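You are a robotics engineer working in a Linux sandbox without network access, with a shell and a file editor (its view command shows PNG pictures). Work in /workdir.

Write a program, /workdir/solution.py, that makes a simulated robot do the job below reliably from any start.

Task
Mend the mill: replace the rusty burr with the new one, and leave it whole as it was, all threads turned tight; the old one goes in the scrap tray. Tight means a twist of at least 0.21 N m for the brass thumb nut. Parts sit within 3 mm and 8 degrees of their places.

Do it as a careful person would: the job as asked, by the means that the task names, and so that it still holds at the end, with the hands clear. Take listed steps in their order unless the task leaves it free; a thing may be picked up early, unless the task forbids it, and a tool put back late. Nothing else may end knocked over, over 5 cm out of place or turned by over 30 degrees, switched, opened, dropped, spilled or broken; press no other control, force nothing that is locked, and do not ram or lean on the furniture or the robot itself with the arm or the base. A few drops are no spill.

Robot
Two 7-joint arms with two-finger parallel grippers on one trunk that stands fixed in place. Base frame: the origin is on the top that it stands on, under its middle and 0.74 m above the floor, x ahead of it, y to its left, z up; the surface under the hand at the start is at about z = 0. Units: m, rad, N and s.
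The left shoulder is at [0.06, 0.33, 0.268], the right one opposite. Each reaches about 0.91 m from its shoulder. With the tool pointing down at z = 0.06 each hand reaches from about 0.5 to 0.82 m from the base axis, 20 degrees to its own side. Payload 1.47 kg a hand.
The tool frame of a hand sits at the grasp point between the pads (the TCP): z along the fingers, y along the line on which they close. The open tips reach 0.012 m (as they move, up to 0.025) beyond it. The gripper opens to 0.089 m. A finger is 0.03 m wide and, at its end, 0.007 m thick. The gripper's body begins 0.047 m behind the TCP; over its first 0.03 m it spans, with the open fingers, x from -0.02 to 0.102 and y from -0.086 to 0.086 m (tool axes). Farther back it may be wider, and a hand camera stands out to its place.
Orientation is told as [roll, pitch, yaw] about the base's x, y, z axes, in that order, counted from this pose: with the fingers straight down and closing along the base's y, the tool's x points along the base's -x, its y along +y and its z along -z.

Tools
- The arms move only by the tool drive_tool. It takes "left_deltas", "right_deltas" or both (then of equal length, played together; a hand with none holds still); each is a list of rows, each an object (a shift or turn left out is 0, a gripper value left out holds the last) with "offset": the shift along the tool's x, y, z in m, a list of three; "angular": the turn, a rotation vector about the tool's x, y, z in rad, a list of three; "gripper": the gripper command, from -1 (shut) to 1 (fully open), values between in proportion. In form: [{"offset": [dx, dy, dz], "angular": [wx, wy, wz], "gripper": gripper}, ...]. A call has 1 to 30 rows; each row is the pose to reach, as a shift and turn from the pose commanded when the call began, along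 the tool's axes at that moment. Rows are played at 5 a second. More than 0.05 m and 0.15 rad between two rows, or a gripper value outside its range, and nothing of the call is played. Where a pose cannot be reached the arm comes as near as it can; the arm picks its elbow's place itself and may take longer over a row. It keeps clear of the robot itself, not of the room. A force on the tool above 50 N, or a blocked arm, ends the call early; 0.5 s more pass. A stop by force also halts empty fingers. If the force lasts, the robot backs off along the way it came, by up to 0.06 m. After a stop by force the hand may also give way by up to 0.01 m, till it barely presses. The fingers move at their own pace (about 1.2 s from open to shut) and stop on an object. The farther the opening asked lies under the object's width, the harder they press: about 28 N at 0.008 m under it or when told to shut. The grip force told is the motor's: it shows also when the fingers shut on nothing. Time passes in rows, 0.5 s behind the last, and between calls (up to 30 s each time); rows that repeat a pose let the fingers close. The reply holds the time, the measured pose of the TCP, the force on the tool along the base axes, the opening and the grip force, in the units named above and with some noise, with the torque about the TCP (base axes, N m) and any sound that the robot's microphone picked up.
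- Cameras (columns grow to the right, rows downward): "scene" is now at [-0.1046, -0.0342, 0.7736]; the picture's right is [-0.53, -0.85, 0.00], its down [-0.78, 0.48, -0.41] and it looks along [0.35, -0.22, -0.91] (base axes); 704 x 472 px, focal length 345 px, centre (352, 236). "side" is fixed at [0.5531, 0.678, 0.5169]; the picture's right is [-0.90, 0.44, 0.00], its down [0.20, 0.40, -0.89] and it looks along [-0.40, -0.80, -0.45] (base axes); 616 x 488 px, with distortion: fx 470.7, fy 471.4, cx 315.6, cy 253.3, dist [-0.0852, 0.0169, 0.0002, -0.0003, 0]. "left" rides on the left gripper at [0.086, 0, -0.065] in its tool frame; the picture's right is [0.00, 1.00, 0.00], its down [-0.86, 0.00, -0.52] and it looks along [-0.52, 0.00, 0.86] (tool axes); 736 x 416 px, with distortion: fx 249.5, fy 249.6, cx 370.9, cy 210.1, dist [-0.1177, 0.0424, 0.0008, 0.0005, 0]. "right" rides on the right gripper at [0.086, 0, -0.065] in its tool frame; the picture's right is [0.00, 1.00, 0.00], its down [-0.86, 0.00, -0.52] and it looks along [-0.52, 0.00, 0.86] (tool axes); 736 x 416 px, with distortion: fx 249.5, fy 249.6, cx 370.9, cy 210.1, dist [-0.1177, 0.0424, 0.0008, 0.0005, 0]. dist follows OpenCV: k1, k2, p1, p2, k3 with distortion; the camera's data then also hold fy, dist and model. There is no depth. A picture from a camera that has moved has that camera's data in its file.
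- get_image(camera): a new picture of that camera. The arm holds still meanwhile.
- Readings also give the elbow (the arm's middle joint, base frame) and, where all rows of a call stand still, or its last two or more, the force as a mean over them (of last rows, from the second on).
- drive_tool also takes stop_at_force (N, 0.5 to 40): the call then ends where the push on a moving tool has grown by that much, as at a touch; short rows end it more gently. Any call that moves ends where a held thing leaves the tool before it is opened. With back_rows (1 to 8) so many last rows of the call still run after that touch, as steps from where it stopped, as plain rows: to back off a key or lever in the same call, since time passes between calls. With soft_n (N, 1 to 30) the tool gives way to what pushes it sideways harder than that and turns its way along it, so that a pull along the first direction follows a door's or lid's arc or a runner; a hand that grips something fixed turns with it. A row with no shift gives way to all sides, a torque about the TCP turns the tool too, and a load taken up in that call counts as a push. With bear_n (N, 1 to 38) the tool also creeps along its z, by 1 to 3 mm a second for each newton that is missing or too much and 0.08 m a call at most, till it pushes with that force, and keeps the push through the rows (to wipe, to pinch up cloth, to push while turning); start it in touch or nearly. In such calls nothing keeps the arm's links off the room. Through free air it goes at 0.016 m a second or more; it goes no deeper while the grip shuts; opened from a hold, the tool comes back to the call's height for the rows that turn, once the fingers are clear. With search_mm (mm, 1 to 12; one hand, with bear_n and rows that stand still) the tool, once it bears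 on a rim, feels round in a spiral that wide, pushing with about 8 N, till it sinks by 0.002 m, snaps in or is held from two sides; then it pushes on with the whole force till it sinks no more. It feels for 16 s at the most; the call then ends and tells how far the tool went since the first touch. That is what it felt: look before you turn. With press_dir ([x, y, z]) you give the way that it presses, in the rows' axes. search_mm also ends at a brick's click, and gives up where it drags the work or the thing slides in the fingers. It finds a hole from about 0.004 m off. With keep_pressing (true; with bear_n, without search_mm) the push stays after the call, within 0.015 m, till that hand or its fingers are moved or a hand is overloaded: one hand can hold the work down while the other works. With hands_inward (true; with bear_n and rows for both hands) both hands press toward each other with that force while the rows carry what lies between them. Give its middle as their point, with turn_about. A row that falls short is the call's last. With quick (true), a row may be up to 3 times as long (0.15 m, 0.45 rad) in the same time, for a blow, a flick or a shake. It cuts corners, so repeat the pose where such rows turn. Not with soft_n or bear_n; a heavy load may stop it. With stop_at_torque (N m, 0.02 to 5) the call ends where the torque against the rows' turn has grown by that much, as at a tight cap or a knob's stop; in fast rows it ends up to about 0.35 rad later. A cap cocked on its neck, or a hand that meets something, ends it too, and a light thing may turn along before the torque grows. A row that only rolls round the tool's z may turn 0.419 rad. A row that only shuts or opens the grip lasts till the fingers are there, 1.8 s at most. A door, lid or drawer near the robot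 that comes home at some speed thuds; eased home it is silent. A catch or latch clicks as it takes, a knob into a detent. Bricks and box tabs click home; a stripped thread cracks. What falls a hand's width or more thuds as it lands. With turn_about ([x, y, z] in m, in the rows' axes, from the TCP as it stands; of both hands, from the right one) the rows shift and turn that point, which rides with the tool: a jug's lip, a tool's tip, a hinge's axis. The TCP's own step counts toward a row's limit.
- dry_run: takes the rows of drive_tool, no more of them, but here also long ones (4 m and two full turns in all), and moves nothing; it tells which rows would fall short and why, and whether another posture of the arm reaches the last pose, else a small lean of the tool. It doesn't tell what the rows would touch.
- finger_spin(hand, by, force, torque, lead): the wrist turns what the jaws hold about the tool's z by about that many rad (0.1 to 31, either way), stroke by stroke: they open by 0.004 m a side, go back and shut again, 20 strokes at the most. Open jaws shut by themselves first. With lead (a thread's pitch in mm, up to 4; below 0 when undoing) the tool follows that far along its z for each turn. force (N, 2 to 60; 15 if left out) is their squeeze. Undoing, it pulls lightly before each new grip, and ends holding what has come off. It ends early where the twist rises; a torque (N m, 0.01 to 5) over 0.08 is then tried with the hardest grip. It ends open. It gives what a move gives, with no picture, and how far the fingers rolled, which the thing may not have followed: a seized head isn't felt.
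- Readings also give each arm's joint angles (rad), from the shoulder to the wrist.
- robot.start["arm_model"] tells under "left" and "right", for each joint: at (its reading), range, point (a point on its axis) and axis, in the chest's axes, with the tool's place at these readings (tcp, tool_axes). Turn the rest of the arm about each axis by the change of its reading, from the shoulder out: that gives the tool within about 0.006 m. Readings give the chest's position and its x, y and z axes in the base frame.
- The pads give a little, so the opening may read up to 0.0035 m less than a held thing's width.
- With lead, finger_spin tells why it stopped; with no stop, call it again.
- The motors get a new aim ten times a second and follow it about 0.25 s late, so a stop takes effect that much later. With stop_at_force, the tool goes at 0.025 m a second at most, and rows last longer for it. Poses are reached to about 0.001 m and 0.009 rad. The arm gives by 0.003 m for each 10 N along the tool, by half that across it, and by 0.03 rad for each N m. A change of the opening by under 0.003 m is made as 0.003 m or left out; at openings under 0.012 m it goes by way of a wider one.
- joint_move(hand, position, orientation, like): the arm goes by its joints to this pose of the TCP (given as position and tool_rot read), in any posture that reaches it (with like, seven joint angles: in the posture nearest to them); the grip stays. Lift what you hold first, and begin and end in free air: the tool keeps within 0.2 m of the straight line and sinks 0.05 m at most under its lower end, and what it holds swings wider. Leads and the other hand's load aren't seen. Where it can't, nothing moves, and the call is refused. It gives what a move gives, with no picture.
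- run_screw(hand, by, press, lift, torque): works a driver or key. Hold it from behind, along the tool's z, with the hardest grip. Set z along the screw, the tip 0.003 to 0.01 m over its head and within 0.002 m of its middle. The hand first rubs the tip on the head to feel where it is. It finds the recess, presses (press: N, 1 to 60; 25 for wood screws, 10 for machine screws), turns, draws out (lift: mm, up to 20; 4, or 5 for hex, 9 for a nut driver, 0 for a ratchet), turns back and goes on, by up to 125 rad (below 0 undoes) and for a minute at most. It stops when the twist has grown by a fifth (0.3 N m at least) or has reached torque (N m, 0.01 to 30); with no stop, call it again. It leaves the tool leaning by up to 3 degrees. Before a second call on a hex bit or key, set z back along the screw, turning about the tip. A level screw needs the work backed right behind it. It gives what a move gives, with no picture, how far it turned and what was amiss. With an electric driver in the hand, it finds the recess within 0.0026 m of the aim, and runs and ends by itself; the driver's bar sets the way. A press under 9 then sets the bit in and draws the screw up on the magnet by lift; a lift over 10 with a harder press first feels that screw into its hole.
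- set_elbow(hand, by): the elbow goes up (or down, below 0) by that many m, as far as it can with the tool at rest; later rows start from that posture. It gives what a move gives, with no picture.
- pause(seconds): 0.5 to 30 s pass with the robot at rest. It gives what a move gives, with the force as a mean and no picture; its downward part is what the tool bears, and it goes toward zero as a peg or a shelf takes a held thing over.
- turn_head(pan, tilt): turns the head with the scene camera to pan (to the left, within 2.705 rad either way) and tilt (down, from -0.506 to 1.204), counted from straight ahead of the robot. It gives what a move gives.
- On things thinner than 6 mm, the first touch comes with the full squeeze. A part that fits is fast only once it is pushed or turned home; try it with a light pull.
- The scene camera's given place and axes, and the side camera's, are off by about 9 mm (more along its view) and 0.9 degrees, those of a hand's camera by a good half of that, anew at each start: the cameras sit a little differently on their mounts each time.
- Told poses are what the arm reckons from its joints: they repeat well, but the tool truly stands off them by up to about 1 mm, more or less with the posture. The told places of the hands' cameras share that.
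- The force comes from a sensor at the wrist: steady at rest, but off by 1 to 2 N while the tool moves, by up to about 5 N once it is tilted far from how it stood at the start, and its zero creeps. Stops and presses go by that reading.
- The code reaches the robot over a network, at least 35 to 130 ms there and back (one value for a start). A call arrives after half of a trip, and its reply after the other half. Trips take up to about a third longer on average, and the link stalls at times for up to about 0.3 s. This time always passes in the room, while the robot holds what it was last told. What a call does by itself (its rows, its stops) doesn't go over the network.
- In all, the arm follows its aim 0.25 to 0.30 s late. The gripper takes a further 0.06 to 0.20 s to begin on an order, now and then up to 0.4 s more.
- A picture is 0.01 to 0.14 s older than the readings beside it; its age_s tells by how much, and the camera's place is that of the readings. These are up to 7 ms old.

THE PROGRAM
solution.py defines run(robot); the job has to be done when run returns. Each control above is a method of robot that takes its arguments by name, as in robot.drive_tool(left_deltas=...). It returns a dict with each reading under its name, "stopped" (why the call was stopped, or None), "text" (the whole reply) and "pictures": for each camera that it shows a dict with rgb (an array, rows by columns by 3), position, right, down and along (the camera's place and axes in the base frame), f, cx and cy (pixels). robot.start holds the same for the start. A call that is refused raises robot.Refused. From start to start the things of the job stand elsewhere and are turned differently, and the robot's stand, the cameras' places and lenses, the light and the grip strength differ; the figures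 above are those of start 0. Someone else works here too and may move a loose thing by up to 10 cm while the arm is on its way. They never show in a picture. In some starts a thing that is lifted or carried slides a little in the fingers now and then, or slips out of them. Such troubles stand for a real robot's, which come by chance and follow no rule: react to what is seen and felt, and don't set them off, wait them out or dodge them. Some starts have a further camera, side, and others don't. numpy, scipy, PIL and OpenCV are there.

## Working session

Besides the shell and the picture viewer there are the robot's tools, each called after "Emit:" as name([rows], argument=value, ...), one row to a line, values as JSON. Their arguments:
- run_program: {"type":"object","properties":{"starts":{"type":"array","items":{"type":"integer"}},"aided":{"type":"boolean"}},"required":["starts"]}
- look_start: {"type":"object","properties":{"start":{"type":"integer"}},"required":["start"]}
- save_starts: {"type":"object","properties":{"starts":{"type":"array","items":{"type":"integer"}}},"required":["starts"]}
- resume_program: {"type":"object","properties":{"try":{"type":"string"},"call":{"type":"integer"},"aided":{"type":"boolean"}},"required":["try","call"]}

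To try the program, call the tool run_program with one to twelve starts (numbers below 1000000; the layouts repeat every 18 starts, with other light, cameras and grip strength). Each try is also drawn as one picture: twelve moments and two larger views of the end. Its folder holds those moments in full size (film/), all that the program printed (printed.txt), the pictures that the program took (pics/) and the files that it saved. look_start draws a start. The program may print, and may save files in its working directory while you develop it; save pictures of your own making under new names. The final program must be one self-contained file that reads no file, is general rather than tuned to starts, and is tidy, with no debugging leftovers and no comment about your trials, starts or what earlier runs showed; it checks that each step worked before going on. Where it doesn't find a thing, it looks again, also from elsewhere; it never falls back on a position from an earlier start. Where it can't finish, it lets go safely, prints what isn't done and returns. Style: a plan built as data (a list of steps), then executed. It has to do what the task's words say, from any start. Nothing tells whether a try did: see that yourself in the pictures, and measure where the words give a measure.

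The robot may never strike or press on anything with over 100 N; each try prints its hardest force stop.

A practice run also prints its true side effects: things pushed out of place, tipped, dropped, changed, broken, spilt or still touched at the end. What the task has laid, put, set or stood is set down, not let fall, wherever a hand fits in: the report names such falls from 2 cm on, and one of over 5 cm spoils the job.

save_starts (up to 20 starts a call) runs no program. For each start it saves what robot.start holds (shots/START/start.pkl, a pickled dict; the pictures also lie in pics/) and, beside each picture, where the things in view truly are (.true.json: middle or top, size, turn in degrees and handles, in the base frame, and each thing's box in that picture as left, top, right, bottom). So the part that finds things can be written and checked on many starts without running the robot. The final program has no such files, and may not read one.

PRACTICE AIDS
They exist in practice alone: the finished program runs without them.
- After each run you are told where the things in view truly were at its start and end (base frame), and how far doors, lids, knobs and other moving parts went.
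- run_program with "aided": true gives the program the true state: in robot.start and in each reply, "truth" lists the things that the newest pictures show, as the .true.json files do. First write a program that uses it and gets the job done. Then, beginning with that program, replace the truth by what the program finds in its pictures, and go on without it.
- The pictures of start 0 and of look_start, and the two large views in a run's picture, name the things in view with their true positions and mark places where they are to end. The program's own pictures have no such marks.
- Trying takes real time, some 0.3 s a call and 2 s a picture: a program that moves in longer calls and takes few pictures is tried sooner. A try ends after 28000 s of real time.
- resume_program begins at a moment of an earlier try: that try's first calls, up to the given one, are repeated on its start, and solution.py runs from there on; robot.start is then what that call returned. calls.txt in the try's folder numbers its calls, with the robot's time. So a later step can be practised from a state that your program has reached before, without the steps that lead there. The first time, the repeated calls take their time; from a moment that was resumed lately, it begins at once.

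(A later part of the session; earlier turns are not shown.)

View /workdir/v/m.png

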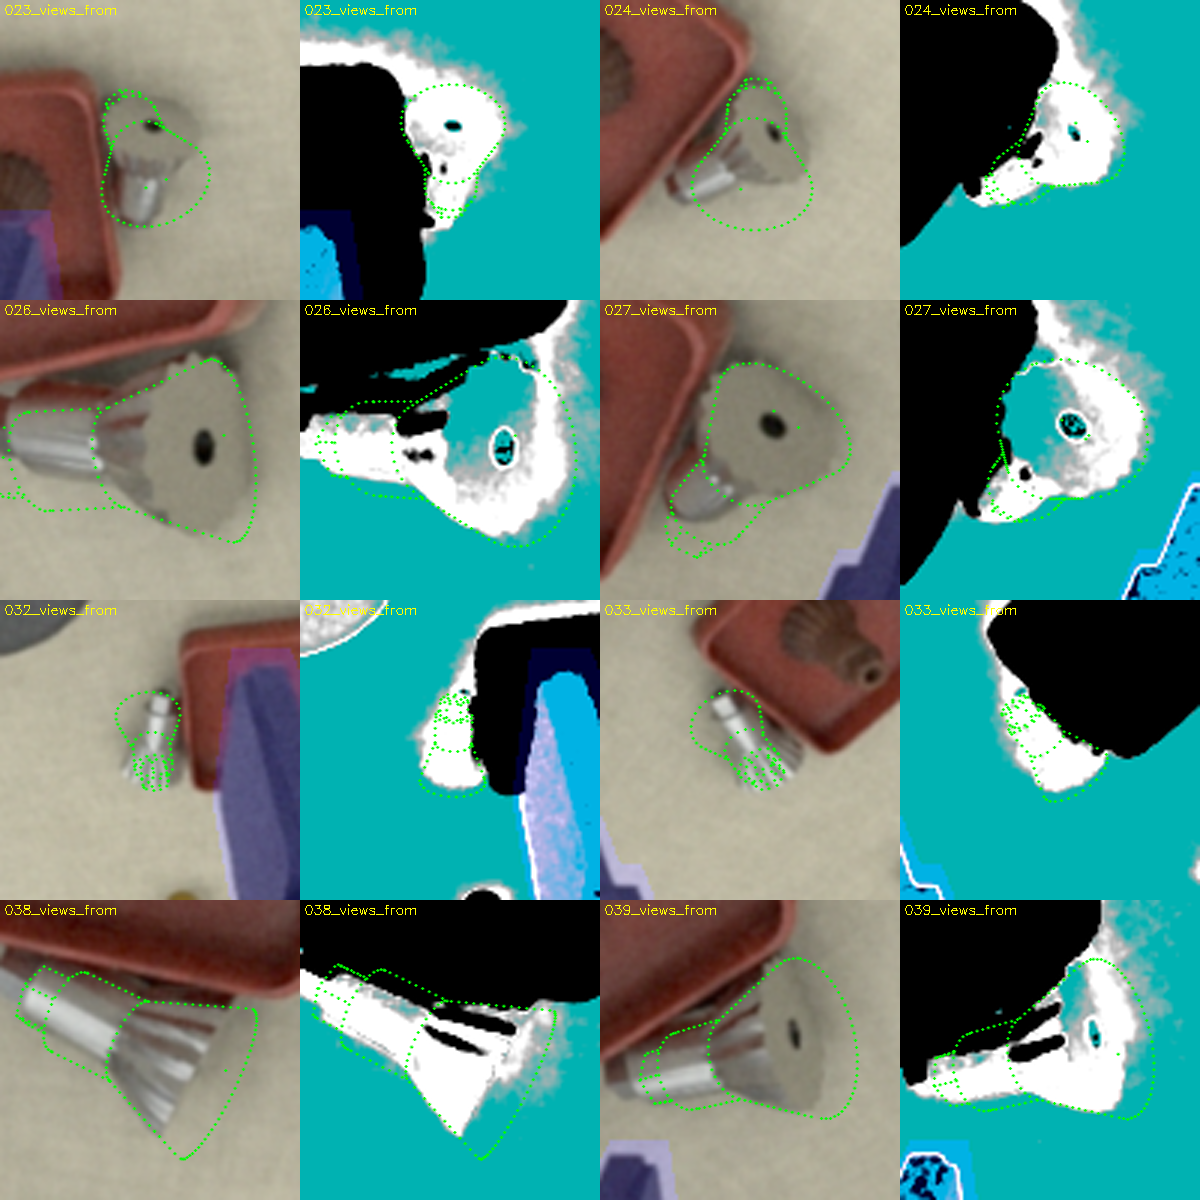

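```bash
cd /workdir; ls; ls dev; wc -l src/*.py; cat src/a_geom.py src/b_things.py
```

```text
dev
pics
runs
shots
solution.py
src
start0
v
D.pkl
cal.pkl
cal.py
cams.pkl
cases.json
cases_019.json
col.py
dims.py
e1.py
e10.py
e11.py
e12.py
e13.py
e14.py
e2.py
e3.py
e4.py
e5.py
e6.py
e7.py
e8.py
e9.py
ed.py
fitdims.py
fix7.npy
hooks.py
inject.py
lay.py
lib0.py
lib1.py
mk.sh
mont.py
off.py
p208.pkl
p208b.pkl
p215.pkl
pr.sh
show.py
src_013
src_014
src_015
src_019
src_026
stats.py
sum.sh
t1.py
t10.py
t11.py
t12.py
t13.py
t14.py
t15.py
t16.py
t17.py
t18.py
t19.py
t2.py
t20.py
t21.py
t22.py
t23.py
t24.py
t25.py
t26.py
t27.py
t28.py
t29.py
t3.py
t30.out
t30.pkl
t30.py
t31.py
t32.py
t4.py
t5.py
t6.py
t7.py
t8.py
t9.py
vis0.py
yaws.py
yaws2.py
  244 src/a_geom.py
   93 src/b_things.py
  347 src/c_view.py
  155 src/d_arm.py
  222 src/e_scene.py
  539 src/f_job.py
 1600 total
"""Mends the coffee mill: thumb nut and crank off, rusty burr into the scrap tray, new burr in, all back on and tight.

The right arm does the work. It finds and measures the things with its hand camera, by fitting their known shapes to
the pictures. PLAN, at the end of the file, lists the steps; each checks its result and is taken up again if it fails.
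"""
import itertools
import math
from dataclasses import dataclass
from functools import cached_property, lru_cache

import cv2
import numpy as np
from scipy import ndimage, optimize
from scipy.spatial.transform import Rotation

# ------------------------------------------------------------------ poses

UP = np.array([0.0, 0.0, 1.0])
FINGERS_DOWN = np.diag([-1.0, 1.0, -1.0])


def wrap(angle, period=2 * math.pi):
    return (angle + period / 2) % period - period / 2


def unit(v):
    return v / (np.linalg.norm(v, axis=-1, keepdims=True) + 1e-12)


def turn(vector):
    return Rotation.from_rotvec(vector).as_matrix()


def rotvec(matrix):
    return Rotation.from_matrix(matrix).as_rotvec()


def between(a, b):
    """The least turn that takes direction a to direction b."""
    return unit(np.cross(a, b)) * math.acos(np.clip(a @ b, -1, 1))


def bearing(v):
    return math.atan2(v[1], v[0])


def level(angle):
    return np.array([math.cos(angle), math.sin(angle), 0.0])


def gap(a, b):
    """Distance of two points in plan."""
    return math.hypot(a[0] - b[0], a[1] - b[1])


def grid(*axes):
    return np.stack(np.meshgrid(*axes, indexing="ij"), -1).reshape(-1, len(axes))


def ramp(x, zero, one):
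    return np.clip((x - zero) / (one - zero), 0, 1)


def cheapest(entries, count=None):
    return sorted(entries, key=lambda entry: entry[0])[:count]


class Pose:
    """Place p and axes R of one frame in another."""

    def __init__(self, p=(0, 0, 0), R=None):
        self.p = np.array(p, float)
        self.R = np.eye(3) if R is None else R

    def __matmul__(self, other):
        return Pose(self.to_world(other.p), self.R @ other.R)

    def inverse(self):
        return Pose(-self.R.T @ self.p, self.R.T)

    def to_world(self, points):
        return np.asarray(points) @ self.R.T + self.p

    def to_local(self, points):
        return (np.asarray(points) - self.p) @ self.R

    def shifted(self, by):
        return Pose(self.p + by, self.R)

    def raised(self, by):
        return Pose(self.p + by * UP, self.R)

    def at_height(self, z):
        return self.raised(z - self.p[2])

    def advanced(self, by):
        return Pose(self.p + by * self.R[:, 2], self.R)

    def turned(self, vector, about=None):
        about, R = self.p if about is None else about, turn(vector)
        return Pose(about + R @ (self.p - about), R @ self.R)

    @property
    def yaw(self):
        return bearing(self.R[:, 0])

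    @property
    def tilt(self):
        return math.acos(np.clip(self.R[2, 2], -1, 1))


def apart(a, b):
    """The distance and the angle between two poses."""
    return np.linalg.norm(a.p - b.p), np.linalg.norm(rotvec(a.R.T @ b.R))


def standing(x, y, z=0.0, yaw=0.0):
    return Pose((x, y, z), turn(yaw * UP))


# ------------------------------------------------------------------ shapes

class Solid:
    """A convex body between two level polygons that are alike but for their size."""

    def __init__(self, colour, low, high, smooth=False, crisp=False):
        self.colour, self.smooth, self.crisp = colour, smooth, crisp
        self.corners = np.vstack([low, high])
        sides = unit(np.cross(np.roll(low, -1, 0) - low, high - low))
        self.normals = np.vstack([sides, -UP, UP])
        self.offsets = (self.normals * np.vstack([low, low[0], high[0]])).sum(1)

    def distance(self, points):
        return (points @ self.normals.T - self.offsets).max(-1)

    def crossing(self, points, ways, grown):
        """From where to where each ray runs inside the body."""
        speed = ways @ self.normals.T
        at = (self.offsets + grown - points @ self.normals.T) / np.where(abs(speed) < 1e-9, 1e-9, speed)
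        return np.where(speed < 0, at, -1).max(1), np.where(speed >= 0, at, 1).min(1)

    def edges(self, eye):
        """Both ends of each outline or crisp edge, as seen from eye."""
        n = len(self.corners) // 2
        k, following = np.arange(n), np.roll(np.arange(n), -1)
        faces = self.normals @ eye > self.offsets
        first, second = np.concatenate([k, k + n, k]), np.concatenate([following, following + n, k + n])
        sides = faces[:n]
        shows = np.concatenate([sides != faces[n], (sides != faces[n + 1]) | self.crisp,
                                (sides != np.roll(sides, 1)) | (self.crisp and not self.smooth)])
        return self.corners[np.array([first[shows], second[shows]])]

    def filling(self, step):
        """Points spread through the body."""
        low, high = self.corners.min(0), self.corners.max(0)
        counts = np.maximum(1, np.round((high - low) / step))
        points = grid(*(a + (np.arange(n) + 0.5) / n * (b - a) for a, b, n in zip(low, high, counts)))
        return points[self.distance(points) < -0.001]


def ring(radius, z, count, x=0.0, phase=0.0):
    return np.array([radius * level(2 * math.pi * (k + phase) / count) + (x, 0, z) for k in range(count)])


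def cone(colour, z0, z1, r0, r1=None, x=0.0, crisp=False):
    r1 = r1 or r0
    count = 48 if r1 > 0.03 else 24 if max(r0, r1) > 0.008 else 12
    mean = 1 + (math.pi / count) ** 2 / 2
    return Solid(colour, ring(r0 * mean, z0, count, x), ring(r1 * mean, z1, count, x), True, crisp)


def hexagon(colour, z0, z1, flats):
    return Solid(colour, *(ring(flats / math.sqrt(3), z, 6, phase=0.5) for z in (z0, z1)), crisp=True)


def box(colour, x0, x1, y0, y1, z0, z1):
    return Solid(colour, *(np.array([(x0, y0, z), (x1, y0, z), (x1, y1, z), (x0, y1, z)]) for z in (z0, z1)))


def slab(colour, z0, z1, half_x, half_y):
    return box(colour, -half_x, half_x, -half_y, half_y, z0, z1)


def basin(colour, z0, z1, half_x, half_y, flare=0.0015, radius=0.01):
    """A slab with round corners that narrows toward its foot."""
    corner = ring(radius, 0, 12, phase=0.5)
    return Solid(colour, *(corner + np.sign(corner) * (half_x - inset, half_y - inset, 0) + z * UP
                           for z, inset in ((z0, radius + flare), (z1, radius))), smooth=True)


def lattice(solid, step):
    """Points all through a box, its corners included."""
    return grid(*(np.linspace(a, b, 2 + int((b - a) / step)) for a, b in zip(solid.corners[0], solid.corners[6])))


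class Shape:
    """Convex solids, less one hollow."""

    def __init__(self, solids, hollow=None):
        self.solids, self.hollow = solids, hollow
        self.corners = np.vstack([s.corners for s in solids + [hollow] if s])
        self.middle = (self.corners.min(0) + self.corners.max(0)) / 2
        self.radius = np.linalg.norm(self.corners - self.middle, axis=1).max()
        grain = min(self.radius / 4, 0.0045 if self.radius < 0.07 else 0.02)
        self.filling = {}
        for solid in solids:
            self.filling.setdefault(solid.colour, []).extend(solid.filling(grain))

    def distance(self, points):
        d = np.min([s.distance(points) for s in self.solids], axis=0)
        return np.maximum(d, -self.hollow.distance(points)) if self.hollow else d

    def hides(self, points, eye):
        """Whether the shape lies between each point and eye."""
        ways, skin = unit(eye - points), 0.00015
        free = self.hollow.crossing(points, ways, skin) if self.hollow else (1, -1)
        hidden = np.zeros(len(points), bool)
        for solid in self.solids:
            enter, leave = solid.crossing(points, ways, -skin)
            enter = np.maximum(enter, 0)
            hidden |= (leave > enter) & ((enter < free[0]) | (leave > free[1]))
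        return hidden

    def contour(self, eye, step):
        """Points and directions of the edges that show from eye."""
        first, second = np.concatenate([s.edges(eye) for s in self.solids + [self.hollow] if s], axis=1)
        lengths = np.linalg.norm(second - first, axis=1)
        totals = np.cumsum(lengths)
        run = np.arange(step / 2, totals[-1], step)
        k = np.searchsorted(totals, run)
        tangents = unit(second - first)[k]
        points = second[k] - (totals[k] - run)[:, None] * tangents
        keep = (abs(self.distance(points)) < 0.0002) & ~self.hides(points, eye)
        return points[keep], tangents[keep]


def clearance(points, bodies):
    """The least distance of the points from the table and from each (shape, pose), as far as that is small."""
    least = points[:, 2].min()
    for shape, pose in bodies:
        local = pose.to_local(points)
        near = local[np.linalg.norm(local - shape.middle, axis=1) < shape.radius + 0.04]
        least = min(least, shape.distance(near).min()) if len(near) else least
    return least


# ------------------------------------------------------------------ the things of the job

@dataclass(eq=False)
class Grip:
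    middle: tuple
    width: float
    bite: float             # how far the fingertips reach past its middle
    across: tuple = None    # the line on which the fingers must close, if it matters
    cost: float = 0.0       # above 0 for a grip that is only a makeshift


@dataclass(eq=False)
class Thing:
    name: str
    shape: Shape
    mark: tuple             # colour, middle and radius of the patch by which it is spotted
    period: float           # the turn after which it looks the same; 0 if it always does
    grips: tuple = ()
    lying: float = 0.0      # its tilt when it lies on its side

    @property
    def pivot(self):
        return self.grips[0].middle if self.grips else self.shape.middle

    def body(self, pose):
        return [(self.shape, pose)]


def burr(name, colour, mark):
    shape = Shape([cone(colour, 0.0007, 0.027, 0.0211, 0.0115), cone(colour, 0.027, 0.0463, 0.0115, crisp=True),
                   hexagon(colour, 0.0463, 0.0572, 0.0151)], cone(None, 0, 0.0573, 0.0041, crisp=True))
    grips = Grip((0, 0, 0.040), 0.023, 0.009), Grip((0, 0, 0.029), 0.0565, 0.006, (0, 0, 1), 0.5)
    return Thing(name, shape, (mark, (0, 0, 0.02), 0.015), math.pi / 3, grips, 1.77)


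NEW_BURR = burr("new burr", "grey", "steel")
OLD_BURR = burr("rusty burr", "rust", "rust")
NUT = Thing("thumb nut",
            Shape([cone("brass", 0, 0.005, 0.009), cone("brass", 0.005, 0.016, 0.015),
                   cone("brass", 0.016, 0.017, 0.015, 0.014, crisp=True)],
                  cone(None, -0.0001, 0.0171, 0.004, crisp=True)),
            ("brass", (0, 0, 0.01), 0.012), 0,
            (Grip((0, 0, 0.011), 0.030, 0.009), Grip((0, 0, 0.0085), 0.017, 0.011, (0, 0, 1), 0.5)), math.pi / 2)
KNOB = 0.0798
CRANK = Thing("crank",
              Shape([cone("black", 0, 0.014, 0.0158, crisp=True),
                     box("black", 0.012, 0.085, -0.0069, 0.0069, 0.0015, 0.0045),
                     cone("wood", 0.0045, 0.0244, 0.0052, 0.0118, KNOB), cone("wood", 0.0244, 0.0356, 0.0118, x=KNOB),
                     cone("wood", 0.0356, 0.0406, 0.0118, 0.0073, KNOB)], hexagon(None, -0.0001, 0.0141, 0.0156)),
              ("wood", (KNOB, 0, 0.028), 0.011), 2 * math.pi,
              (Grip((0, 0, 0.007), 0.033, 0.005, (0, 1, 0)), Grip((KNOB, 0, 0.028), 0.023, 0.011, (1, 0, 0)),
               Grip((KNOB, 0, 0.028), 0.023, 0.011, (0, 1, 0), 1.5), Grip((0, 0, 0.007), 0.014, 0.011, (0, 0, 1), 0.5)),
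              math.pi / 2)
MILL_TOP, SPINDLE_TOP = 0.0847, 0.165
MILL = Thing("mill",
             Shape([slab("dark", 0.0017, 0.0108, 0.0652, 0.0652), slab("dark", 0.0108, 0.0815, 0.052, 0.052),
                    slab("dark", 0.0815, MILL_TOP, 0.0625, 0.0625), cone("dark", MILL_TOP, 0.122, 0.025, 0.0548),
                    cone("dark", 0.122, 0.1242, 0.0548)], cone(None, 0.1, 0.1243, 0.023, 0.0497, crisp=True)),
             ("dark", (0, 0, 0.065), 0.06), math.pi / 2)
SPINDLE = Shape([cone("dark", 0.094, SPINDLE_TOP, 0.004)])
TRAY = Thing("scrap tray",
             Shape([basin("red", 0, 0.0248, 0.059, 0.049)], basin(None, 0.004, 0.0249, 0.0583, 0.0483)),
             ("red", (0, 0, 0.012), 0.075), math.pi)
TRAY_FLOOR = 0.004
TRAY_RIM = np.vstack([grid(np.linspace(-0.055, 0.055, 23), (-0.048, 0.048), [0.025]),
                      grid((-0.058, 0.058), np.linspace(-0.045, 0.045, 19), [0.025])])
SEAT = {OLD_BURR: 0.094, NEW_BURR: 0.094, CRANK: 0.140, NUT: 0.154}    # heights of the parts' feet on the mill
PITCH = 0.00125


def tip_reach(opening):
    return float(np.interp(opening, (0, 0.02, 0.04, 0.06, 0.089), (0.0244, 0.0254, 0.0242, 0.0212, 0.0124)))


def finger_boxes(opening):
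    """The fingers and their links in the tool frame."""
    tip, inner = tip_reach(opening), opening / 2
    pieces = ((0, 0.007, 0, 0.018), (0, 0.010, 0.018, 0.042), (0, 0.018, 0.040, 0.055), (-0.01, 0.042, 0.055, 0.085))
    return [box(None, -0.016, 0.016, *sorted((side * (inner + a), side * (inner + b))), tip - far, tip - near)
            for a, b, near, far in pieces for side in (-1, 1)]


PALM = box(None, -0.02, 0.104, -0.045, 0.045, -0.11, -0.047)
WRIST = np.vstack([lattice(solid, 0.02) for solid in (PALM, box(None, -0.047, 0.047, -0.065, 0.065, -0.15, -0.077),
                                                      box(None, -0.055, 0.055, -0.055, 0.055, -0.29, -0.15))])


@lru_cache
def finger_points(opening):
    boxes = finger_boxes(opening)
    return np.vstack([lattice(solid, 0.006 if k < 4 else 0.012) for k, solid in enumerate(boxes)])
```

```bash
cd /workdir; cat src/c_view.py src/d_arm.py
```

```text
# ------------------------------------------------------------------ pictures

class Camera:
    """What is learnt about the hand camera: its place on the tool and how it renders the table."""

    def __init__(self):
        self.mount = None
        self.table = None


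class View:
    """One picture of the hand camera, with the tool's pose and opening at that moment."""

    def __init__(self, camera, picture, tool, opening):
        self.camera, self.tool, self.opening = camera, tool, opening
        self.rgb = cv2.GaussianBlur(picture["rgb"].astype(np.float32), (0, 0), 0.6)
        self.focal = np.array([picture["f"], picture.get("fy", picture["f"])])
        self.centre = np.array([picture["cx"], picture["cy"]])
        self.dist = picture.get("dist", (0, 0, 0, 0, 0))
        if camera.mount is None:
            axes = np.column_stack([picture["right"], picture["down"], picture["along"]])
            camera.mount = tool.inverse() @ Pose(picture["position"], turn(rotvec(axes)))
            ahead = grid(np.linspace(-0.2, 0.1, 30), np.linspace(-0.25, 0.25, 50), [0]) + tool.at_height(0).p
            camera.table = np.percentile(self.read(self.rgb, self.project(ahead)), 65, axis=0)

    @property
    def eye(self):
        return self.tool @ self.camera.mount

    def project(self, points, mount=None):
        q = (self.tool @ (mount or self.camera.mount)).to_local(points)
        x, y = (q[..., i] / np.maximum(q[..., 2], 1e-3) for i in (0, 1))
        k1, k2, p1, p2, k3 = self.dist
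        r2 = np.minimum(x * x + y * y, 9.0)
        gain = 1 + r2 * (k1 + r2 * (k2 + r2 * k3))
        return np.stack([x * gain + 2 * p1 * x * y + p2 * (r2 + 2 * x * x),
                         y * gain + 2 * p2 * x * y + p1 * (r2 + 2 * y * y)], -1) * self.focal + self.centre

    @staticmethod
    def read(image, pixels):
        columns, rows = (np.clip(pixels[..., i] + 0.5, 0, image.shape[1 - i] - 1).astype(int) for i in (0, 1))
        return image[rows, columns]

    def clear(self):
        """1 where the picture shows the room, 0 where the hand covers it and along its border."""
        mask = np.zeros(self.rgb.shape[:2], np.uint8)
        mask[4:round(0.87 * len(mask)), 4:-4] = 1
        for solid in finger_boxes(self.opening):
            pixels = self.project(self.tool.to_world(solid.corners)).clip(-5000, 5000)
            cv2.fillConvexPoly(mask, cv2.convexHull(pixels.round().astype(np.int32)), 0)
        return cv2.erode(mask, np.ones((5, 5))).astype(np.float32)

    @cached_property
    def colours(self):
        """How well each pixel fits each colour, judged against the table's."""
        logs = np.log((self.rgb + 6) / (self.camera.table + 6)).astype(np.float32)
        light, red, blue = logs[..., 1], logs[..., 0] - logs[..., 1], logs[..., 2] - logs[..., 1]
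        coarse = ndimage.percentile_filter(light[::8, ::8], 65, size=11)
        shade = light - cv2.resize(cv2.blur(coarse, (5, 5)), light.shape[::-1])
        neutral = ramp(abs(red + 0.02), 0.12, 0.07) * ramp(blue, -0.14, -0.07)
        steel = neutral * ramp(light, -1.2, -0.85) * np.maximum(ramp(shade, -0.08, -0.25), ramp(blue, 0.04, 0.1))
        brown = ramp(light, -0.5, -0.7) * ramp(red, 0.7, 0.58) * ramp(blue, 0.1, 0.03) * ramp(blue, -0.5, -0.35)
        return {
            "table": ramp(abs(red), 0.08, 0.04) * ramp(abs(blue), 0.09, 0.05) * ramp(light, -0.75, -0.55),
            "brass": ramp(blue, -0.3, -0.45),
            "wood": ramp(abs(red - 0.18), 0.13, 0.08) * ramp(abs(blue + 0.21), 0.17, 0.1) * ramp(light, -1.2, -0.9),
            "black": ramp(light, -0.6, -0.9) * ramp(red, 0.14, 0.06),
            "dark": ramp(light, -0.6, -0.9) * ramp(red, 0.5, 0.38),
            "red": ramp(red, 0.42, 0.52) * ramp(light, -1.7, -1.3),
            "rust": brown * ramp(red - 0.1 * light, 0.3, 0.43),
            "steel": steel,
            "grey": np.maximum(steel, 0.6 * neutral),
        }

    @cached_property
    def grain(self):
        """The direction of the edges at each pixel, as cosine and sine of twice their normal's angle."""
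        root = cv2.GaussianBlur(np.sqrt(self.rgb), (0, 0), 0.6)
        dy, dx = np.gradient(root, axis=(0, 1))
        xx, yy, xy = (dx * dx).sum(2), (dy * dy).sum(2), (dx * dy).sum(2)
        return cv2.GaussianBlur(np.dstack([xx - yy, 2 * xy]) / (xx + yy + 0.15)[..., None], (0, 0), 1.2)

    def shows(self, points, others):
        """Whether the bodies leave each point in view."""
        shown = np.ones(len(points), bool)
        for shape, pose in others:
            shown &= ~shape.hides(pose.to_local(points), pose.to_local(self.eye.p))
        return shown

    def patch(self, colour, point, radius):
        """The middle of the patch of this colour that lies next to where the point shows."""
        rows, columns = np.nonzero(self.colours[colour] * self.clear() > 0.5)
        pixels, middle = np.column_stack([columns, rows]), self.project(point)
        size = self.focal[0] * radius / np.linalg.norm(point - self.eye.p)
        for widening in (2.5, 2, 1.5, 1.2, 1.2):
            near = np.linalg.norm(pixels - middle, axis=1) < widening * size
            if near.sum() < 0.2 * size ** 2:
                return None
            middle = pixels[near].mean(0)
        return middle

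    def outline(self, shape, pose, others=()):
        """The contour points of a shape that the others leave in view, their pixels and normals."""
        eye = self.eye.p
        step = np.linalg.norm(eye - pose.to_world(shape.middle)) / self.focal[0] * max(2.5, 50 * shape.radius)
        points, tangents = shape.contour(pose.to_local(eye), step)
        points, tangents = pose.to_world(points), tangents @ pose.R.T
        shown = self.shows(points, others)
        points, tangents = points[shown], tangents[shown]
        pixels = self.project(points)
        return points, pixels, unit(self.project(points + 1e-4 * tangents) - pixels)[:, ::-1] * (1, -1)

    def nearest_edges(self, pixels, normals, reach):
        """How far along each normal the best edge lies, and how sure it is."""
        s = np.arange(-reach - 1, reach + 1.01, 0.25)
        line = pixels[:, None] + s[:, None] * normals[:, None]
        beside = (normals[:, ::-1] * (1, -1))[:, None]
        profile = sum(cv2.remap(self.rgb, (line + k * beside).astype(np.float32), None, cv2.INTER_LINEAR,
                                borderMode=cv2.BORDER_REPLICATE) for k in (-1, 0, 1)) / 3
        slope, s = np.linalg.norm(profile[:, 4:] - profile[:, :-4], axis=2), s[2:-2]
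        before, here, after = slope[:, :-2], slope[:, 1:-1], slope[:, 2:]
        peaks = np.where((here > before) & (here >= after), here, 0)
        best = np.argmax(np.sqrt(peaks) / (1 + (s[1:-1] / reach) ** 2), axis=1)
        before, here, after, peak = (a[np.arange(len(best)), best] for a in (before, here, after, peaks))
        vertex = np.clip((before - after) / (2 * (before - 2 * here + after) - 1e-6), -0.5, 0.5)
        return s[best + 1] + 0.25 * vertex, ramp(peak, 3, 15)


# ------------------------------------------------------------------ finding things in pictures

ON_TABLE = np.array([0.01, 0.01, 0, 0, 0, 0.3])                 # how far a fit may shift and turn a thing
ANYHOW = np.array([0.01, 0.01, 0.01, 0.3, 0.3, 0.3])
IN_HAND = np.array([0.008, 0.0005, 0.008, 0.01, 0.1, 0.1])
ON_SPINDLE = np.array([0.0005, 0.0005, 0.005, 0, 0, 0.3])
SAGGING = np.array([0.001, 0.001, 0.005, 0.03, 0.1, 0.3])
MOUNT_PLAY = np.array([0.005, 0.005, 0.007, 0.008, 0.008, 0.008])


def nudge(x):
    return Pose(x[:3], turn(x[3:6]))


def fit(views, bodies, frame, play, others=(), reaches=(5, 3, 2, 1.5), calibrate=False):
    """Draws a rigid group of (shape, pose) onto the edges in the views, within the play along the frame's axes.

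    Returns the first body's new pose and the share of the outline that meets an edge.
    With calibrate, the camera's mount is corrected as well.
    """
    camera, play = views[0].camera, np.concatenate([play, MOUNT_PLAY * calibrate])
    mount, x, free, masks = camera.mount, np.zeros(12), np.flatnonzero(play), [v.clear() for v in views]

    def motion(y):
        return frame @ nudge(y * play) @ frame.inverse()

    for reach in reaches:
        moved, rows, misses, weights = motion(x), [], [], []
        placed = [(shape, moved @ pose) for shape, pose in bodies]
        trials = [(motion(y) @ moved.inverse(), mount @ nudge((y * play)[6:])) for y in x + 0.01 * np.eye(12)[free]]
        for view, mask in zip(views, masks):
            found = [view.outline(*body, placed[:i] + placed[i + 1:] + list(others)) for i, body in enumerate(placed)]
            points, pixels, normals = (np.vstack(a) for a in zip(*found))
            points, pixels, normals = (a[view.read(mask, pixels) > 0] for a in (points, pixels, normals))
            if len(points):
                miss, weight = view.nearest_edges(pixels, normals, reach)
                rows.append(np.column_stack([((view.project(m.to_world(points), c) - pixels) * normals).sum(1) / 0.01
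                                             for m, c in trials]))
                misses.append(miss)
                weights.append(weight)
        if sum(map(len, misses)) < 15:
            return bodies[0][1], 0.0
        slopes, miss, weight, step = np.vstack(rows), np.concatenate(misses), np.concatenate(weights), 0 * x[free]
        for _ in range(4):
            w = weight ** 2 / (1 + ((miss - slopes @ step) * 3 / reach) ** 2)
            step = np.linalg.solve(slopes.T * w @ slopes + np.eye(len(free)), slopes.T @ (w * miss) - x[free])
        x[free] += step
        camera.mount = mount @ nudge((x * play)[6:])
    return motion(x) @ bodies[0][1], float(np.mean(weight * np.exp(-(miss - slopes @ step) ** 2)))


def centre_on_nut(views, mill):
    """Corrects the mill's place and the camera's mount roughly, by where the brass of the nut shows."""
    camera, nut = views[0].camera, mill.to_world((SEAT[NUT] + 0.011) * UP)
    seen = [(view, pixel) for view in views if (pixel := view.patch("brass", nut, 0.016)) is not None]

    def misses(x):
        mount, point = camera.mount @ nudge(x[:6] * MOUNT_PLAY), nut + 0.02 * np.append(x[6:], 0)
        return np.concatenate([x] + [view.project(point, mount) - pixel for view, pixel in seen])

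    x = optimize.least_squares(misses, np.zeros(8), loss="soft_l1").x
    camera.mount = camera.mount @ nudge(x[:6] * MOUNT_PLAY)
    return mill.shifted(0.02 * np.append(x[6:], 0))


def likeness(views, masks, bodies, shifts, others=(), edges=True):
    """For each shift of the bodies, how well the views show their colours and outlines (about 0 to 1)."""
    sums = {}

    def add(key, values, seen):
        sums[key] = sums.get(key, 0) + np.array([(values * seen).sum(1), seen.sum(1) + 0.1 * seen.shape[1]])

    for view, mask in zip(views, masks):
        middle = bodies[0][1].to_world(bodies[0][0].middle)
        moves = (view.project(middle + shifts) - view.project(middle))[:, None]
        for shape, pose in bodies:
            for colour, points in shape.filling.items():
                points = pose.to_world(points[::1 + len(points) // 60])
                pixels = view.project(points) + moves
                seen = view.read(mask, pixels) * view.shows(points, others)
                add(colour, view.read(view.colours[colour], pixels), seen)
            if edges:
                _, pixels, normals = view.outline(shape, pose, others)
                doubled = np.column_stack([normals[:, 0] ** 2 - normals[:, 1] ** 2, 2 * normals.prod(1)])
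                add("edges", (view.read(view.grain, pixels + moves) * doubled).sum(2), view.read(mask, pixels + moves))
    shares = {key: 1.1 * total / count for key, (total, count) in sums.items()}
    outline = shares.pop("edges", None)
    colour = np.mean(list(shares.values()), axis=0)
    return (colour + outline) / 2 if edges else colour


def table_places(z, step):
    return grid(np.arange(-0.15, 0.88, step), np.arange(-0.98, 0.6, step), [z])


def sightings(views, thing, places, others, count, doubt=0.0):
    """Those of the places where the views best show the thing's mark amid other colours."""
    colour, _, radius = thing.mark
    total, seen = np.zeros(len(places)), np.zeros(len(places))
    for view in views:
        mask = view.clear()
        image = cv2.blur(view.colours[colour] * mask, (3, 3))
        shown = np.flatnonzero(view.read(mask, view.project(places)) * view.shows(places, others))
        inside = view.read(image, view.project(places[shown, None] + ring(0.55 * radius, 0, 5))).mean(1)
        marked = shown[inside > 0.1]
        around = view.read(image, view.project(places[marked, None] + ring(3 * radius, 0, 10)))
        total[marked] += np.sqrt(np.clip(inside[inside > 0.1] - np.sort(around)[:, 6], 0, 1))
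        seen[shown] += 1
    score, best = total / (seen + 0.5) - doubt, []
    while len(best) < count and score.max() > 0.25:
        best.append(places[score.argmax()])
        score[np.linalg.norm(places - best[-1], axis=1) < 0.02 + radius] = 0
    return best


def shortlist(views, bodies, seeds, shifts, count, edges=True, weight=lambda pose: 1):
    """The seed poses that are most like the views, each at its best shift."""
    masks, ranked = [view.clear() for view in views], []
    for seed in seeds:
        scores = likeness(views, masks, bodies(seed), shifts, edges=edges)
        pose = seed.shifted(shifts[scores.argmax()])
        ranked.append((-scores.max() * weight(pose), pose))
    return [pose for _, pose in cheapest(ranked, count)]


def judged_fit(views, thing, seed, play, others, axes=None):
    """Fits the thing from a seed; returns its pose, and how well edges and colours bear that out."""
    pose, quality = fit(views, thing.body(seed), Pose(seed.to_world(thing.pivot), axes), play, others)
    colour = likeness(views, [view.clear() for view in views], thing.body(pose), np.zeros((1, 3)), others, edges=False)
    return pose, quality * math.sqrt(colour[0])


def track(views, thing, pose, play, others, axes=np.eye(3)):
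    """Measures a thing that should be near this pose, within the play along the axes."""
    spin = 0.35 if thing.period == math.pi / 3 else 0.06
    shifts = grid(*(np.arange(-4, 5) * 0.25 * p if p > 0.002 else [0] for p in play[:3])) @ axes.T
    turns = grid([0], [0, -0.1, 0.1] if play[4] else [0], [0, -spin, spin] if thing.period else [0])
    seeds = [pose.turned(axes @ by, pose.to_world(thing.pivot)) for by in turns]
    seeds = shortlist(views, thing.body, seeds, shifts, 3)
    return max((judged_fit(views, thing, seed, play, others, axes) for seed in seeds), key=lambda pair: pair[1])


def attitudes(thing):
    """Turns that cover all the ways in which a thing can stand or lie."""
    if not thing.grips:
        return [turn(spin * UP) for spin in np.arange(0, thing.period, 0.12)]
    return [turn(tilt * level(way)) @ turn(spin * UP)
            for tilt in np.linspace(0, math.pi, 11)
            for way in np.linspace(0, 2 * math.pi, max(1, round(20 * math.sin(tilt))), endpoint=False)
            for spin in np.arange(0, max(thing.period, 0.1), 0.32 if thing is CRANK else 0.53)]


def recognise(views, thing, place, others, hints=()):
    """Measures a thing whose mark was sighted near the place, however it lies; it has to rest on something."""
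    low, steps = place[2] < MILL_TOP, np.arange(-4, 5) * max(0.0035, thing.shape.radius / 20)
    coarse = grid(steps[1::3], steps[1::3], [0]) if low else np.zeros((1, 3))
    fine = grid(steps, steps, [0] if low else steps)

    def support(pose, tolerance=0.012, most=1.0):
        space = clearance(pose.to_world(thing.shape.corners), others) if thing.grips else 0
        return 1 / (1 + (min(space, most) / tolerance) ** 2)

    def judged(seed):
        pose, credit = judged_fit(views, thing, seed, ANYHOW if thing.grips else ON_TABLE, others)
        return pose, credit * support(pose, 0.005, 1.0 if low else 0.002)

    seeds, best = [Pose(place - R @ thing.mark[1], R) for R in attitudes(thing)], list(hints)
    if low:
        seeds = [seed.raised(-seed.to_world(thing.shape.corners)[:, 2].min()) for seed in seeds]
        seeds = [seed for seed in seeds if seed.to_world(thing.mark[1])[2] < place[2] + 0.025]
    for least, most, count in ((0, 0.2, 2), (0.2, 2.6, 7), (2.6, 4, 2)):
        band = [seed for seed in seeds if least <= seed.tilt < most]
        band = shortlist(views, thing.body, band, coarse, 30 * count, edges=False)
        band = shortlist(views, thing.body, band, fine, 5 * count, weight=support)
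        best += shortlist(views, thing.body, band, fine, count, weight=support)
    return judged(max(map(judged, best), key=lambda pair: pair[1])[0])


def whole_mill(pose):
    return MILL.body(pose) + CRANK.body(pose.raised(SEAT[CRANK])) + NUT.body(pose.raised(SEAT[NUT]))


def spot_mill(views):
    """The rough pose of the mill with its crank and nut on, or None."""
    places = sightings(views, MILL, table_places(MILL.mark[1][2], 0.008), (), 3)
    seeds = [standing(x, y, 0, yaw) for x, y, _ in places for yaw in np.arange(0, 2 * math.pi, 0.15)]
    steps = np.arange(-8, 9) * 0.005
    return next(iter(shortlist(views, whole_mill, seeds, grid(steps, steps, [0]), 1, edges=False)), None)


class Table:
    """How much bare table there is round each point, leaving aside the things of the job."""
    STEP = 0.01
    AXES = np.arange(-0.2, 0.95, STEP), np.arange(-1.05, 0.7, STEP)
    CELLS = grid(*AXES, [0])

    def __init__(self, views=(), bodies=()):
        self.votes, self.seen = np.zeros(len(self.CELLS)), np.full(len(self.CELLS), 0.1)
        self.learn(views, bodies)

    def learn(self, views, bodies):
        for view in views:
            pixels = view.project(self.CELLS)
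            shown = view.read(view.clear(), pixels) * view.shows(self.CELLS, bodies)
            self.votes += shown * view.read(cv2.blur(view.colours["table"], (3, 3)), pixels)
            self.seen += shown
        for shape, pose in bodies:
            beneath = shape.distance(pose.to_local(self.CELLS)) < 0.03
            self.votes[beneath] = self.seen[beneath] = 10
        bare = ndimage.median_filter((self.votes / self.seen).reshape([len(axis) for axis in self.AXES]), 3) > 0.6
        bare = ndimage.binary_opening(bare, iterations=3)
        self.rooms = (ndimage.distance_transform_edt(bare) - ndimage.distance_transform_edt(~bare)) * self.STEP

    def room(self, points):
        """The distance to the nearest other thing or edge; negative within them."""
        index = [(np.asarray(points)[..., i] - axis[0]) / self.STEP for i, axis in enumerate(self.AXES)]
        return ndimage.map_coordinates(self.rooms, np.reshape(index, (2, -1)), order=1, mode="nearest")


# ------------------------------------------------------------------ moving an arm

SHOULDERS = {"left": np.array([0.06, 0.33, 0.0]), "right": np.array([0.06, -0.33, 0.0])}
SHOULDER = SHOULDERS["right"]
WIDE_OPEN = 0.089


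class Setback(Exception):
    """Something did not go as planned; the step can be taken up again."""


def to_polar(tool, shoulder=SHOULDER):
    """Radius, azimuth, height, twist and lean of a tool; at twist 0 its camera is on the far side."""
    azimuth, lean = bearing(tool.p - shoulder), between(-UP, tool.R[:, 2])
    twist = wrap(bearing(turn(-lean) @ tool.R[:, 0]) - azimuth)
    return np.array([gap(tool.p, shoulder), azimuth, tool.p[2], twist, *(turn(-azimuth * UP) @ lean)[:2]])


def from_polar(radius, azimuth, z, twist, lean_x=0.0, lean_y=0.0, shoulder=SHOULDER):
    R = turn(azimuth * UP) @ turn([lean_x, lean_y, 0]) @ turn((twist + math.pi) * UP) @ FINGERS_DOWN
    return Pose(shoulder + radius * level(azimuth) + z * UP, R)


def plumb(x, y, z, twist):
    return from_polar(gap((x, y), SHOULDER), bearing(np.array([x, y]) - SHOULDER[:2]), z, twist)


def straight(start, goal, step=0.045, angle_step=0.14):
    distance, angle = apart(start, goal)
    count, by = max(1, math.ceil(distance / step), math.ceil(angle / angle_step)), rotvec(start.R.T @ goal.R)
    return [Pose(start.p + (goal.p - start.p) * k / count, start.R @ turn(by * k / count)) for k in range(1, count + 1)]


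def through(stops, **steps):
    legs = [leg for leg in itertools.pairwise(stops) if max(apart(*leg)) > 1e-4]
    return [pose for leg in legs for pose in straight(*leg, **steps)] or stops[-1:]


class Arm:
    """One arm: where its tool is, where it was last told to be, and the ways of moving it."""

    def __init__(self, robot, hand):
        self.robot, self.hand, self.shoulder = robot, hand, SHOULDERS[hand]
        self.hold = None        # the width of what it carries, as long as that has not slipped
        self.note(robot.start)
        self.aim = self.tool

    def note(self, reply):
        R = Rotation.from_euler("xyz", reply[self.hand + "_tool_rot"]).as_matrix() @ FINGERS_DOWN
        self.tool = Pose(reply[self.hand + "_position"], R)
        self.opening = reply[self.hand + "_width"]
        self.stop = reply.get("stopped") or ""
        wrist = reply[self.hand + "_joint angles"][6] * (1 if self.hand == "left" else -1)
        self.twist = wrist + wrap(to_polar(self.tool, self.shoulder)[3] - wrist)

    def rows(self, poses):
        """The poses as rows, with turns that run on past half a turn."""
        rows, before = [], np.zeros(3)
        for step in (self.aim.inverse() @ pose for pose in poses):
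            by = rotvec(step.R)
            before = min(by, by - 2 * math.pi * unit(by), key=lambda option: np.linalg.norm(option - before))
            rows.append({"offset": step.p.tolist(), "angular": before.tolist()})
        return rows

    def drive(self, rows, **options):
        """Plays rows; tells whether they ended short of the last one."""
        step = Pose(rows[-1].get("offset", (0, 0, 0)), turn(rows[-1].get("angular", (0, 0, 0))))
        reply = self.robot.drive_tool(**{self.hand + "_deltas": rows}, **options)
        self.note(reply)
        self.aim = self.aim @ step
        distance, angle = apart(self.tool, self.aim)
        short = bool(self.stop) or distance > 0.005 + 0.015 * np.linalg.norm(step.p) or angle > 0.06
        if short or "bear_n" in options:
            self.aim = self.tool
        elif distance > 0.002 and not options:
            self.aim = Pose(self.tool.p, self.aim.R)
        if self.hold and (abs(self.opening - self.hold) > 0.004 or "left the tool" in self.stop):
            self.hold = None
            raise Setback("the part slipped in the fingers")
        return short

    def follow(self, poses, **options):
        """Goes through the poses, in calls of at most 30 rows and under half a turn; tells whether it was stopped."""
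        while poses:
            count = 1
            while count < min(30, len(poses)) and apart(self.aim, poses[count])[1] < 2.9:
                count += 1
            if self.drive(self.rows(poses[:count]), **options):
                return True
            poses = poses[count:]
        return False

    def glide(self, poses):
        if self.follow(poses):
            raise Setback(f"the {self.hand} hand did not get where it should")

    def line(self, goal):
        self.glide(straight(self.aim, goal))

    def settle(self, goal):
        """Goes to a pose close by, and makes up for what the arm then lacks."""
        self.line(goal)
        if gap(self.tool.p, goal.p) > 0.0008:
            self.line(self.aim.shifted(goal.p - self.tool.p))

    def touch(self, goal, force, step=0.003):
        """Moves gently toward the goal; tells whether it met something."""
        return self.follow(straight(self.aim, goal, step), stop_at_force=force)

    def arc(self, goal, height=0.0):
        """Poses round the shoulder from above the hand to above the goal, at least this high; drawn in if far out."""
        start, end = to_polar(self.aim, self.shoulder), to_polar(goal, self.shoulder)
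        start[3] = self.twist + wrap(start[3] - self.twist)
        start[2], end[2] = max(start[2], height), max(end[2], height)
        by, radius = end - start, max(start[0], end[0])
        inset = np.clip(radius - 0.5, 0, 0.15 * min(1, abs(by[1]) + abs(by[3])))
        length = math.hypot(abs(by[0]) + math.pi * inset, by[2], by[1] * radius)
        lean = max(math.hypot(*start[4:]), math.hypot(*end[4:]))
        angle = abs(by[1] + by[3]) + math.hypot(*by[4:]) + abs(by[1]) * lean
        shares = np.linspace(0, 1, 1 + max(1, math.ceil(length / 0.04), math.ceil(angle / 0.13)))
        path = start + np.outer(shares, by)
        path[:, 0] -= inset * np.sin(math.pi * shares)
        return [from_polar(*place, self.shoulder) for place in path]

    def swing(self, goal, height):
        self.glide(through([self.aim, *self.arc(goal, height), goal]))

    def reaches(self, poses):
        poses = poses[::-1][::math.ceil(len(poses) / 30)][::-1]
        return "every row is in reach" in self.robot.dry_run(**{self.hand + "_deltas": self.rows(poses)})["text"]

    def straighten(self, goal):
        """Goes by the joints to a plumb pose, with the elbow up and in line."""
        _, azimuth, _, twist, *_ = to_polar(goal, self.shoulder)
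        side = 1 if self.hand == "left" else -1
        orientation = Rotation.from_matrix(goal.R @ FINGERS_DOWN).as_euler("xyz").tolist()
        self.note(self.robot.joint_move(hand=self.hand, position=goal.p.tolist(), orientation=orientation,
                                        like=[-side * azimuth, -0.4, 0, 2.2, 0, 1.4, side * twist]))
        self.aim = goal if apart(self.tool, goal)[0] < 0.003 else self.tool

    def set_jaws(self, opening):
        self.hold, rows = None, [{"gripper": min(1.0, opening / WIDE_OPEN * 2 - 1)}]
        if self.drive(rows):
            self.drive(rows)

    def roll(self, by, step=0.4, rise=0.0, **options):
        """Turns the tool about itself, anticlockwise as seen from behind; tells whether it was stopped."""
        count = max(1, math.ceil(abs(by) / step))
        for done in range(0, count, 30):
            shares = np.arange(1, min(30, count - done) + 1) / count
            if self.drive([{"offset": [0, 0, -rise * k], "angular": [0, 0, -by * k]} for k in shares], **options):
                return True
        return False
```

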